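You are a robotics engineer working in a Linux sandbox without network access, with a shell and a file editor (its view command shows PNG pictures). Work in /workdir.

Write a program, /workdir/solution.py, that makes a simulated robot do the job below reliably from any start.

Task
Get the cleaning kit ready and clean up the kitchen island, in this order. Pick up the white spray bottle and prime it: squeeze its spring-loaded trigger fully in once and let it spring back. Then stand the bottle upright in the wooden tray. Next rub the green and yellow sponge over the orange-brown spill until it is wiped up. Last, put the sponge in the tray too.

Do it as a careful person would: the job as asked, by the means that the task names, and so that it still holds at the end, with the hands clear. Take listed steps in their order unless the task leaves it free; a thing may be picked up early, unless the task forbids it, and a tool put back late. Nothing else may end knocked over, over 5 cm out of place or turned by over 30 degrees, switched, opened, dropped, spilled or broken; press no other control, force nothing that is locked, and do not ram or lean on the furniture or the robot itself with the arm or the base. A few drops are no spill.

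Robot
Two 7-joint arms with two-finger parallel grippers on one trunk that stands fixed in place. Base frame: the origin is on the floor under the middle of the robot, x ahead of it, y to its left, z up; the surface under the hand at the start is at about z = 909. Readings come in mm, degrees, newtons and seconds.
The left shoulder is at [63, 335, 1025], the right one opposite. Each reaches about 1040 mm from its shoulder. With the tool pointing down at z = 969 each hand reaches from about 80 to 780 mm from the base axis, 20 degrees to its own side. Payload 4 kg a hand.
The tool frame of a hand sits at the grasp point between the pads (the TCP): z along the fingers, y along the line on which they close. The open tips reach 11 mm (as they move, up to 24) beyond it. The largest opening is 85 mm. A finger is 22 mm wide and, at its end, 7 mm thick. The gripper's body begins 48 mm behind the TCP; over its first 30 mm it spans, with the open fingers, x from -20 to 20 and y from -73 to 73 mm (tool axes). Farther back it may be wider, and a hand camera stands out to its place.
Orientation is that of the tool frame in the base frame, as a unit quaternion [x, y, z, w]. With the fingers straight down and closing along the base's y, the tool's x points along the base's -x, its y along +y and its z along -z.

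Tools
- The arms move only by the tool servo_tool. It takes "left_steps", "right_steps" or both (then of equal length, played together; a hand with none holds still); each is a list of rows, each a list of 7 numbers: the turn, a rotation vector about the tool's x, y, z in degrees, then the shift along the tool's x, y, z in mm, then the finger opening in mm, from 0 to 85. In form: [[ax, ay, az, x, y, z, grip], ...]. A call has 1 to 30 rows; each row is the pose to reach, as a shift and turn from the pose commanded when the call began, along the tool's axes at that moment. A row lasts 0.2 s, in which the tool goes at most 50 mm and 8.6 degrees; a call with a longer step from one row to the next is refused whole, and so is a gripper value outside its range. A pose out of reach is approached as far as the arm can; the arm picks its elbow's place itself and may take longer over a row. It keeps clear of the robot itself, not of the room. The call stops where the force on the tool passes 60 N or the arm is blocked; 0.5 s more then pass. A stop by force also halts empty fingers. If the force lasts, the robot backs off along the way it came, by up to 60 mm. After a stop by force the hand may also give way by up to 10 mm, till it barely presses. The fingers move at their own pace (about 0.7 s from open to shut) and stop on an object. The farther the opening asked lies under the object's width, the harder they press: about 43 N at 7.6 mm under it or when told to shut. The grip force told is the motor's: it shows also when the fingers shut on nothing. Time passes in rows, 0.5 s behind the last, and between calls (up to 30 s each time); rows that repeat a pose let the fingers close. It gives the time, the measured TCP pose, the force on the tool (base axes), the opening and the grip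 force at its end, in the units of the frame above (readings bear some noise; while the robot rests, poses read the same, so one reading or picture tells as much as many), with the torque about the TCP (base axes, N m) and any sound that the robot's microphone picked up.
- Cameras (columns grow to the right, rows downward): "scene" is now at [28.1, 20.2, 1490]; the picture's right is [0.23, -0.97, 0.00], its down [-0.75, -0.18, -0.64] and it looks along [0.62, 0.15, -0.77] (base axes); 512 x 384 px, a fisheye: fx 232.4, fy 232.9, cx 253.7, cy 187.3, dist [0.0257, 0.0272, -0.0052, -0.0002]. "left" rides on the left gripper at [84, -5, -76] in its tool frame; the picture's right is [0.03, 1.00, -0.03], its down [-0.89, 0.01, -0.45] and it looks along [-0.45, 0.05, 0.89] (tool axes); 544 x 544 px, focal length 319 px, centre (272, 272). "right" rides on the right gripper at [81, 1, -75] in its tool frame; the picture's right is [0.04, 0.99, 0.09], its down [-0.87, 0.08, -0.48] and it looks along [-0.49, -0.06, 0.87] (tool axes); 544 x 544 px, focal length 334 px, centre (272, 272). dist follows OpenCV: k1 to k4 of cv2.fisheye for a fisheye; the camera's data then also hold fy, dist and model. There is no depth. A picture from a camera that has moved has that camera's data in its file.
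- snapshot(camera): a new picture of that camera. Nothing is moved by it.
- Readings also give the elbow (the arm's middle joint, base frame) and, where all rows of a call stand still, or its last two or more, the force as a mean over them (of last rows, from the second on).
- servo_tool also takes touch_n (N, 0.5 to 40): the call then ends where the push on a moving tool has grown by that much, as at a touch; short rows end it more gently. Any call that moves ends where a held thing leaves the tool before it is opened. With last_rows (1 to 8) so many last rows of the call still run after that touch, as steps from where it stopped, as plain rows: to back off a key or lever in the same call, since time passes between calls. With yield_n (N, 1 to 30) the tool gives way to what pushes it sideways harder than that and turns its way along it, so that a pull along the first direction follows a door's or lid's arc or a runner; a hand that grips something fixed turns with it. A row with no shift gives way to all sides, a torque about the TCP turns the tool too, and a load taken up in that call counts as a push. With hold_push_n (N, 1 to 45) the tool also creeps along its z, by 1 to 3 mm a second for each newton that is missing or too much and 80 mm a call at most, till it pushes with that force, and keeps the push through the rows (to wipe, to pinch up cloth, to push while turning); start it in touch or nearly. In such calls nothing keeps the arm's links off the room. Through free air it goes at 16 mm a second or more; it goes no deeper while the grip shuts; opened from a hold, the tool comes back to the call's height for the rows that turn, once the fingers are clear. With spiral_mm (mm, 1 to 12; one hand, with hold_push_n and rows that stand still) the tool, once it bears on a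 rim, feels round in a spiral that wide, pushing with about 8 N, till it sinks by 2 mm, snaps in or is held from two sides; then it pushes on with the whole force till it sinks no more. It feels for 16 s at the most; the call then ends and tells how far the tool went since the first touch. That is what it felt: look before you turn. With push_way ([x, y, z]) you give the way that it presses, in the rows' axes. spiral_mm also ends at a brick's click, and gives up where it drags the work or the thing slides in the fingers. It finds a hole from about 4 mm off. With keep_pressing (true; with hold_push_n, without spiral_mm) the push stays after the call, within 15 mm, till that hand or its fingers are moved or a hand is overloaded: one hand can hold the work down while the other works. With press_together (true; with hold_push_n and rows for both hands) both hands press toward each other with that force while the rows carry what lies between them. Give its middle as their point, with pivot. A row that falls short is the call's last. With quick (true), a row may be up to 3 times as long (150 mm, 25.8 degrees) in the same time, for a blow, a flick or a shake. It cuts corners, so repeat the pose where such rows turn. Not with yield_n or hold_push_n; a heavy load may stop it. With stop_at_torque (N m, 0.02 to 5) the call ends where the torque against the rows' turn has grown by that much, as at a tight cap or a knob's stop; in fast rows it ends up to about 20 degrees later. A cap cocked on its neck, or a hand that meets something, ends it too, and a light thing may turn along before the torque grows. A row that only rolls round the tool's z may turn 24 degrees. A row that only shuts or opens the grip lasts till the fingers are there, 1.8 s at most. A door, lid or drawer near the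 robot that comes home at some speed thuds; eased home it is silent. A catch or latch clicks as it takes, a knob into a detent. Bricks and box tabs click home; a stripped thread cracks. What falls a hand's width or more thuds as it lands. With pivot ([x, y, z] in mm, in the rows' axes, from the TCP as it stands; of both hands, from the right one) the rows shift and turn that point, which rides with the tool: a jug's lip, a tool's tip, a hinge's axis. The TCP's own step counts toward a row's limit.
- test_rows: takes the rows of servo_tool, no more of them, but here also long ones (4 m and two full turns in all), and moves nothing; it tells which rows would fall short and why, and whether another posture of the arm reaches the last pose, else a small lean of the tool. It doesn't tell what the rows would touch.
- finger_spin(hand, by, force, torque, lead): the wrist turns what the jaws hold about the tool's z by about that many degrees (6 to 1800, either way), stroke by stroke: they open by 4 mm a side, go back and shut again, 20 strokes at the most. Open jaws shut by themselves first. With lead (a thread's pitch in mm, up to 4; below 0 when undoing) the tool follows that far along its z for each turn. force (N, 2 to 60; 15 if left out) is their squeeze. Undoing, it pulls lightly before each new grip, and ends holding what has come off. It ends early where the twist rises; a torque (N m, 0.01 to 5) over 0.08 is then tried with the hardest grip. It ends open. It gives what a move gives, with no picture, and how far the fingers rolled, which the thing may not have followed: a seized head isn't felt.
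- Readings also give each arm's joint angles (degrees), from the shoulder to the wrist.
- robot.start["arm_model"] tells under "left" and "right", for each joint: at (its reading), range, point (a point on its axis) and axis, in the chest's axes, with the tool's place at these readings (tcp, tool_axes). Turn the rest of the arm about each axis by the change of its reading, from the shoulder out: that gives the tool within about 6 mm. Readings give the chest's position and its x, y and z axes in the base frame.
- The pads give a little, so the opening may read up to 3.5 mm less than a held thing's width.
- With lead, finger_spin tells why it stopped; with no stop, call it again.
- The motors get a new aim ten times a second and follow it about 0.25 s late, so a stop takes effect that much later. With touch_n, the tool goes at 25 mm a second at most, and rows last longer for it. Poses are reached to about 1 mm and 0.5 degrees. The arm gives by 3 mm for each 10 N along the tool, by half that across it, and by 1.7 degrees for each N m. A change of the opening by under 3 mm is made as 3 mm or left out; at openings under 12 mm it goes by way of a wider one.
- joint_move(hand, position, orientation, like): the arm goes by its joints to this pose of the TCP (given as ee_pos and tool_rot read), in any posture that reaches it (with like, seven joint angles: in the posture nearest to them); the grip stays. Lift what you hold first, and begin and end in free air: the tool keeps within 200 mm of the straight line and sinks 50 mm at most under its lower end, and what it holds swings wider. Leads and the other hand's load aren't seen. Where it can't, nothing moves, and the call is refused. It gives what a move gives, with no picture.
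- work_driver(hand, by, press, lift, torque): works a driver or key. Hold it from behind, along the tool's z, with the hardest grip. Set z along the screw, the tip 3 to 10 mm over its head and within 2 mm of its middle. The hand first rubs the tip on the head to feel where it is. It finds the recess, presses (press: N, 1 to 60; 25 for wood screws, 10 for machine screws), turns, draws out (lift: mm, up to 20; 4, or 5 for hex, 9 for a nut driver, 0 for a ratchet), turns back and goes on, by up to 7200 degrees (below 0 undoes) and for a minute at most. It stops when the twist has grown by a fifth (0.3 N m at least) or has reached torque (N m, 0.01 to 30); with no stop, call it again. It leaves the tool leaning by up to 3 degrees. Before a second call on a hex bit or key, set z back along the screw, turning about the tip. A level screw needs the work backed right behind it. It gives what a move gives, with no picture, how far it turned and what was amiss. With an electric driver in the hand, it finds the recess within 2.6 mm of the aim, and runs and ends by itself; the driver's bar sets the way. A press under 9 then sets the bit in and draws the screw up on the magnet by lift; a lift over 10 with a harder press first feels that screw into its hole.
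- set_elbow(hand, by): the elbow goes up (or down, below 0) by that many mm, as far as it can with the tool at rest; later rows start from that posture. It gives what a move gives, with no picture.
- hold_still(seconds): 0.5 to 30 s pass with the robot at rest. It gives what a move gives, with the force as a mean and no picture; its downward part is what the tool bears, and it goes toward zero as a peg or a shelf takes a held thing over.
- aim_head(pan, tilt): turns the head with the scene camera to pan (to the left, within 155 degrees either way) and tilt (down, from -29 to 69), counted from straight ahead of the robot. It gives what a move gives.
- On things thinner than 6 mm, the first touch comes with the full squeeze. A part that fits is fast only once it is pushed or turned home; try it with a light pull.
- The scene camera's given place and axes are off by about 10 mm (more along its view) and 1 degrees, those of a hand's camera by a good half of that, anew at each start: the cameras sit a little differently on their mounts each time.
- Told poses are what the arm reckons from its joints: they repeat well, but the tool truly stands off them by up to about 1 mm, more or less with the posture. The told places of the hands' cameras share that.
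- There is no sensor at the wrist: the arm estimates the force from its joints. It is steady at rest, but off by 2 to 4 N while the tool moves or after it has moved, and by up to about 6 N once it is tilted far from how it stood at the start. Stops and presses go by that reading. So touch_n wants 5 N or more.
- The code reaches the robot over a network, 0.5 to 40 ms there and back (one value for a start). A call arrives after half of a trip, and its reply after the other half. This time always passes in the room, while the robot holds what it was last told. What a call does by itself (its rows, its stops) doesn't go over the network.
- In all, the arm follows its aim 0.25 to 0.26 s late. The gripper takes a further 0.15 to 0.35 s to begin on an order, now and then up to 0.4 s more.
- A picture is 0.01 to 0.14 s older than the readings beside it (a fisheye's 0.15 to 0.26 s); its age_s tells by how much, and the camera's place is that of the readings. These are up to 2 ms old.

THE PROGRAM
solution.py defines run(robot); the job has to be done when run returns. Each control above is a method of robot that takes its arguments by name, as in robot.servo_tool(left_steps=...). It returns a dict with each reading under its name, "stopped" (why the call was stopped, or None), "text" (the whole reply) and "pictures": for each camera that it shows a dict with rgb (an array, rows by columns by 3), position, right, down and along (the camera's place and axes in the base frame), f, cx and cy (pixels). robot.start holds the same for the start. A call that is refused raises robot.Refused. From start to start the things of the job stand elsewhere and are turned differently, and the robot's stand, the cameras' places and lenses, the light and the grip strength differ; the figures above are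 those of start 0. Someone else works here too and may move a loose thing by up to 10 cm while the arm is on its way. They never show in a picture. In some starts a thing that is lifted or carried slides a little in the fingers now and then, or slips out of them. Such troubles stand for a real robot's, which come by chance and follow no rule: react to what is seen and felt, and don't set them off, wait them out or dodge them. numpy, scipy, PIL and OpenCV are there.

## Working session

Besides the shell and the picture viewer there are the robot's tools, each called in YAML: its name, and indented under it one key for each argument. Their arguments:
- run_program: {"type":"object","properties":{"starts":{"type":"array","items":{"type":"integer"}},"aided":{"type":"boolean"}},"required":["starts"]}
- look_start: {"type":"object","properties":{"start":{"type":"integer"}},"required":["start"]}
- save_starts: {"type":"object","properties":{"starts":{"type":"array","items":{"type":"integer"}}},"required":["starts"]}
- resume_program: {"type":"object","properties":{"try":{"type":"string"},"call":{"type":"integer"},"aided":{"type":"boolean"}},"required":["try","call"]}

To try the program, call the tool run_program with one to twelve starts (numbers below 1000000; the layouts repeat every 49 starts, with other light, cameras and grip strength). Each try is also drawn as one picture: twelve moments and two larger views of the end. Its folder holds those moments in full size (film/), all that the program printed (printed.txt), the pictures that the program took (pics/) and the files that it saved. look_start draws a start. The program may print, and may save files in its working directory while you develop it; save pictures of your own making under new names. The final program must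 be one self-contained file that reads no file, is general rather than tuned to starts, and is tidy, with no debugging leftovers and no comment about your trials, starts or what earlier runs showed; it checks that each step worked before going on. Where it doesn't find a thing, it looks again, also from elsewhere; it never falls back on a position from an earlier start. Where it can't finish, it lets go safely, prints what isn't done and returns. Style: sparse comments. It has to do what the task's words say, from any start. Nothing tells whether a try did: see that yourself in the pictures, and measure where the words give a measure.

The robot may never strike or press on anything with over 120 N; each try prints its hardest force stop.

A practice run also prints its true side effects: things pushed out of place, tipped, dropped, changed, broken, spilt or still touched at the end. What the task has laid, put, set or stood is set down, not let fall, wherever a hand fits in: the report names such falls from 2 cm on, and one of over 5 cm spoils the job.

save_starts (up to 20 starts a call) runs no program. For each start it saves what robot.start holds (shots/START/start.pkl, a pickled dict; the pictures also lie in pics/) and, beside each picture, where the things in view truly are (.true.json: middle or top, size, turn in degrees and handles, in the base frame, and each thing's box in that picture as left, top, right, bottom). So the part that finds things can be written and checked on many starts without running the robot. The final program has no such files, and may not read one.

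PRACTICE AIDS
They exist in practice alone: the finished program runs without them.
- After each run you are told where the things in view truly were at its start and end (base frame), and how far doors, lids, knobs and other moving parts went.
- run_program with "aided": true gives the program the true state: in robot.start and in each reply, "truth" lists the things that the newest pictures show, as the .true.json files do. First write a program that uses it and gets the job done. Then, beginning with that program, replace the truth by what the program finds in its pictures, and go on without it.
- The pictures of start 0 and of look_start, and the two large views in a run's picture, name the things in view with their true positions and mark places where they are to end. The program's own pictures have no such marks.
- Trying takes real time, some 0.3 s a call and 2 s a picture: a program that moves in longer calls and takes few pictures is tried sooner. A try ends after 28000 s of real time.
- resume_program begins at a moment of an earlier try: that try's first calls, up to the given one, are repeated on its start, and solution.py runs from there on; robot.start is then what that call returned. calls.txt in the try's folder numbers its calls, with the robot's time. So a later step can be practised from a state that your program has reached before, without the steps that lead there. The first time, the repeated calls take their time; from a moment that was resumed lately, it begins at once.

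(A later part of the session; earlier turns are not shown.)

```bash
cd /workdir && ls runs/039_start401; head -c 1500 runs/039_start401/calls.txt; echo; echo ----; grep -ilE "thud|slid|slip|left the|leaves|blocked|crack" runs/038_*/*.txt runs/039_*/*.txt; echo "grep rc $?"; cat runs/03[89]_*/calls.txt | sed -E 's/[-0-9.]+/N/g' | sort | uniq -c | sort -rn | head -20; cmp solution.py dev/final_v4.py && echo unchanged
```

```text
calls.txt
film
film.png
pics
printed.txt
solution.py
1 1.1 s servo_tool
2 2.4 s servo_tool
3 10.7 s joint_move
4 18.8 s joint_move
5 23.4 s joint_move
6 28.1 s joint_move
7 29.2 s aim_head
8 29.2 s snapshot
9 33.8 s joint_move
10 35.5 s servo_tool
11 35.5 s snapshot
12 37.1 s servo_tool
13 37.1 s snapshot
14 38.6 s servo_tool
15 38.6 s snapshot
16 39.1 s snapshot
17 41.1 s aim_head
18 41.1 s snapshot
19 46.7 s joint_move
20 46.7 s snapshot
21 50.6 s joint_move
22 53.7 s joint_move
23 56.6 s joint_move
24 59.3 s joint_move
25 61.0 s servo_tool
26 61.0 s snapshot
27 62.4 s servo_tool
28 62.4 s snapshot
29 63.7 s servo_tool
30 63.7 s snapshot
31 64.1 s snapshot
32 67.0 s joint_move
33 70.1 s joint_move
34 73.3 s joint_move
35 76.3 s joint_move
36 78.1 s joint_move
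37 78.1 s snapshot
38 80.1 s servo_tool
39 80.1 s snapshot
40 81.7 s servo_tool
41 83.7 s servo_tool
42 85.6 s servo_tool
43 88.0 s servo_tool
44 90.1 s servo_tool
45 93.4 s joint_move
46 97.5 s joint_move
47 97.5 s snapshot
48 100.8 s servo_tool
49 100.8 s snapshot
50 103.2 s servo_tool
51 103.2 s snapshot
52 105.7 s servo_tool
53 107.2 s servo_tool
54 110.1 s servo_tool
55 110.1 s snapshot
56 112.2 s servo_tool
57 112.2 s snapshot
58 114.6 s servo_tool
59 118.1 s joint_move
60 121.6 s joint_move
61 122.4 s servo_tool
62 126.9 s servo_tool
63 127.9 s aim_head
64 127.9 s snapshot
65 132.8 s servo_tool
66 135.5 s servo_tool
67 138.2 s servo_tool
68 140.0 s joint_move
69 140.0 s snapshot
70 144.2 s joint_move
71 147.6 s joint_move
72 150.9 s joint_move
73 155.0 s joint_mov
----
grep rc 1
   1129 N N s servo_tool
    852 N N s joint_move
    771 N N s snapshot
    134 N N s aim_head
unchanged
```

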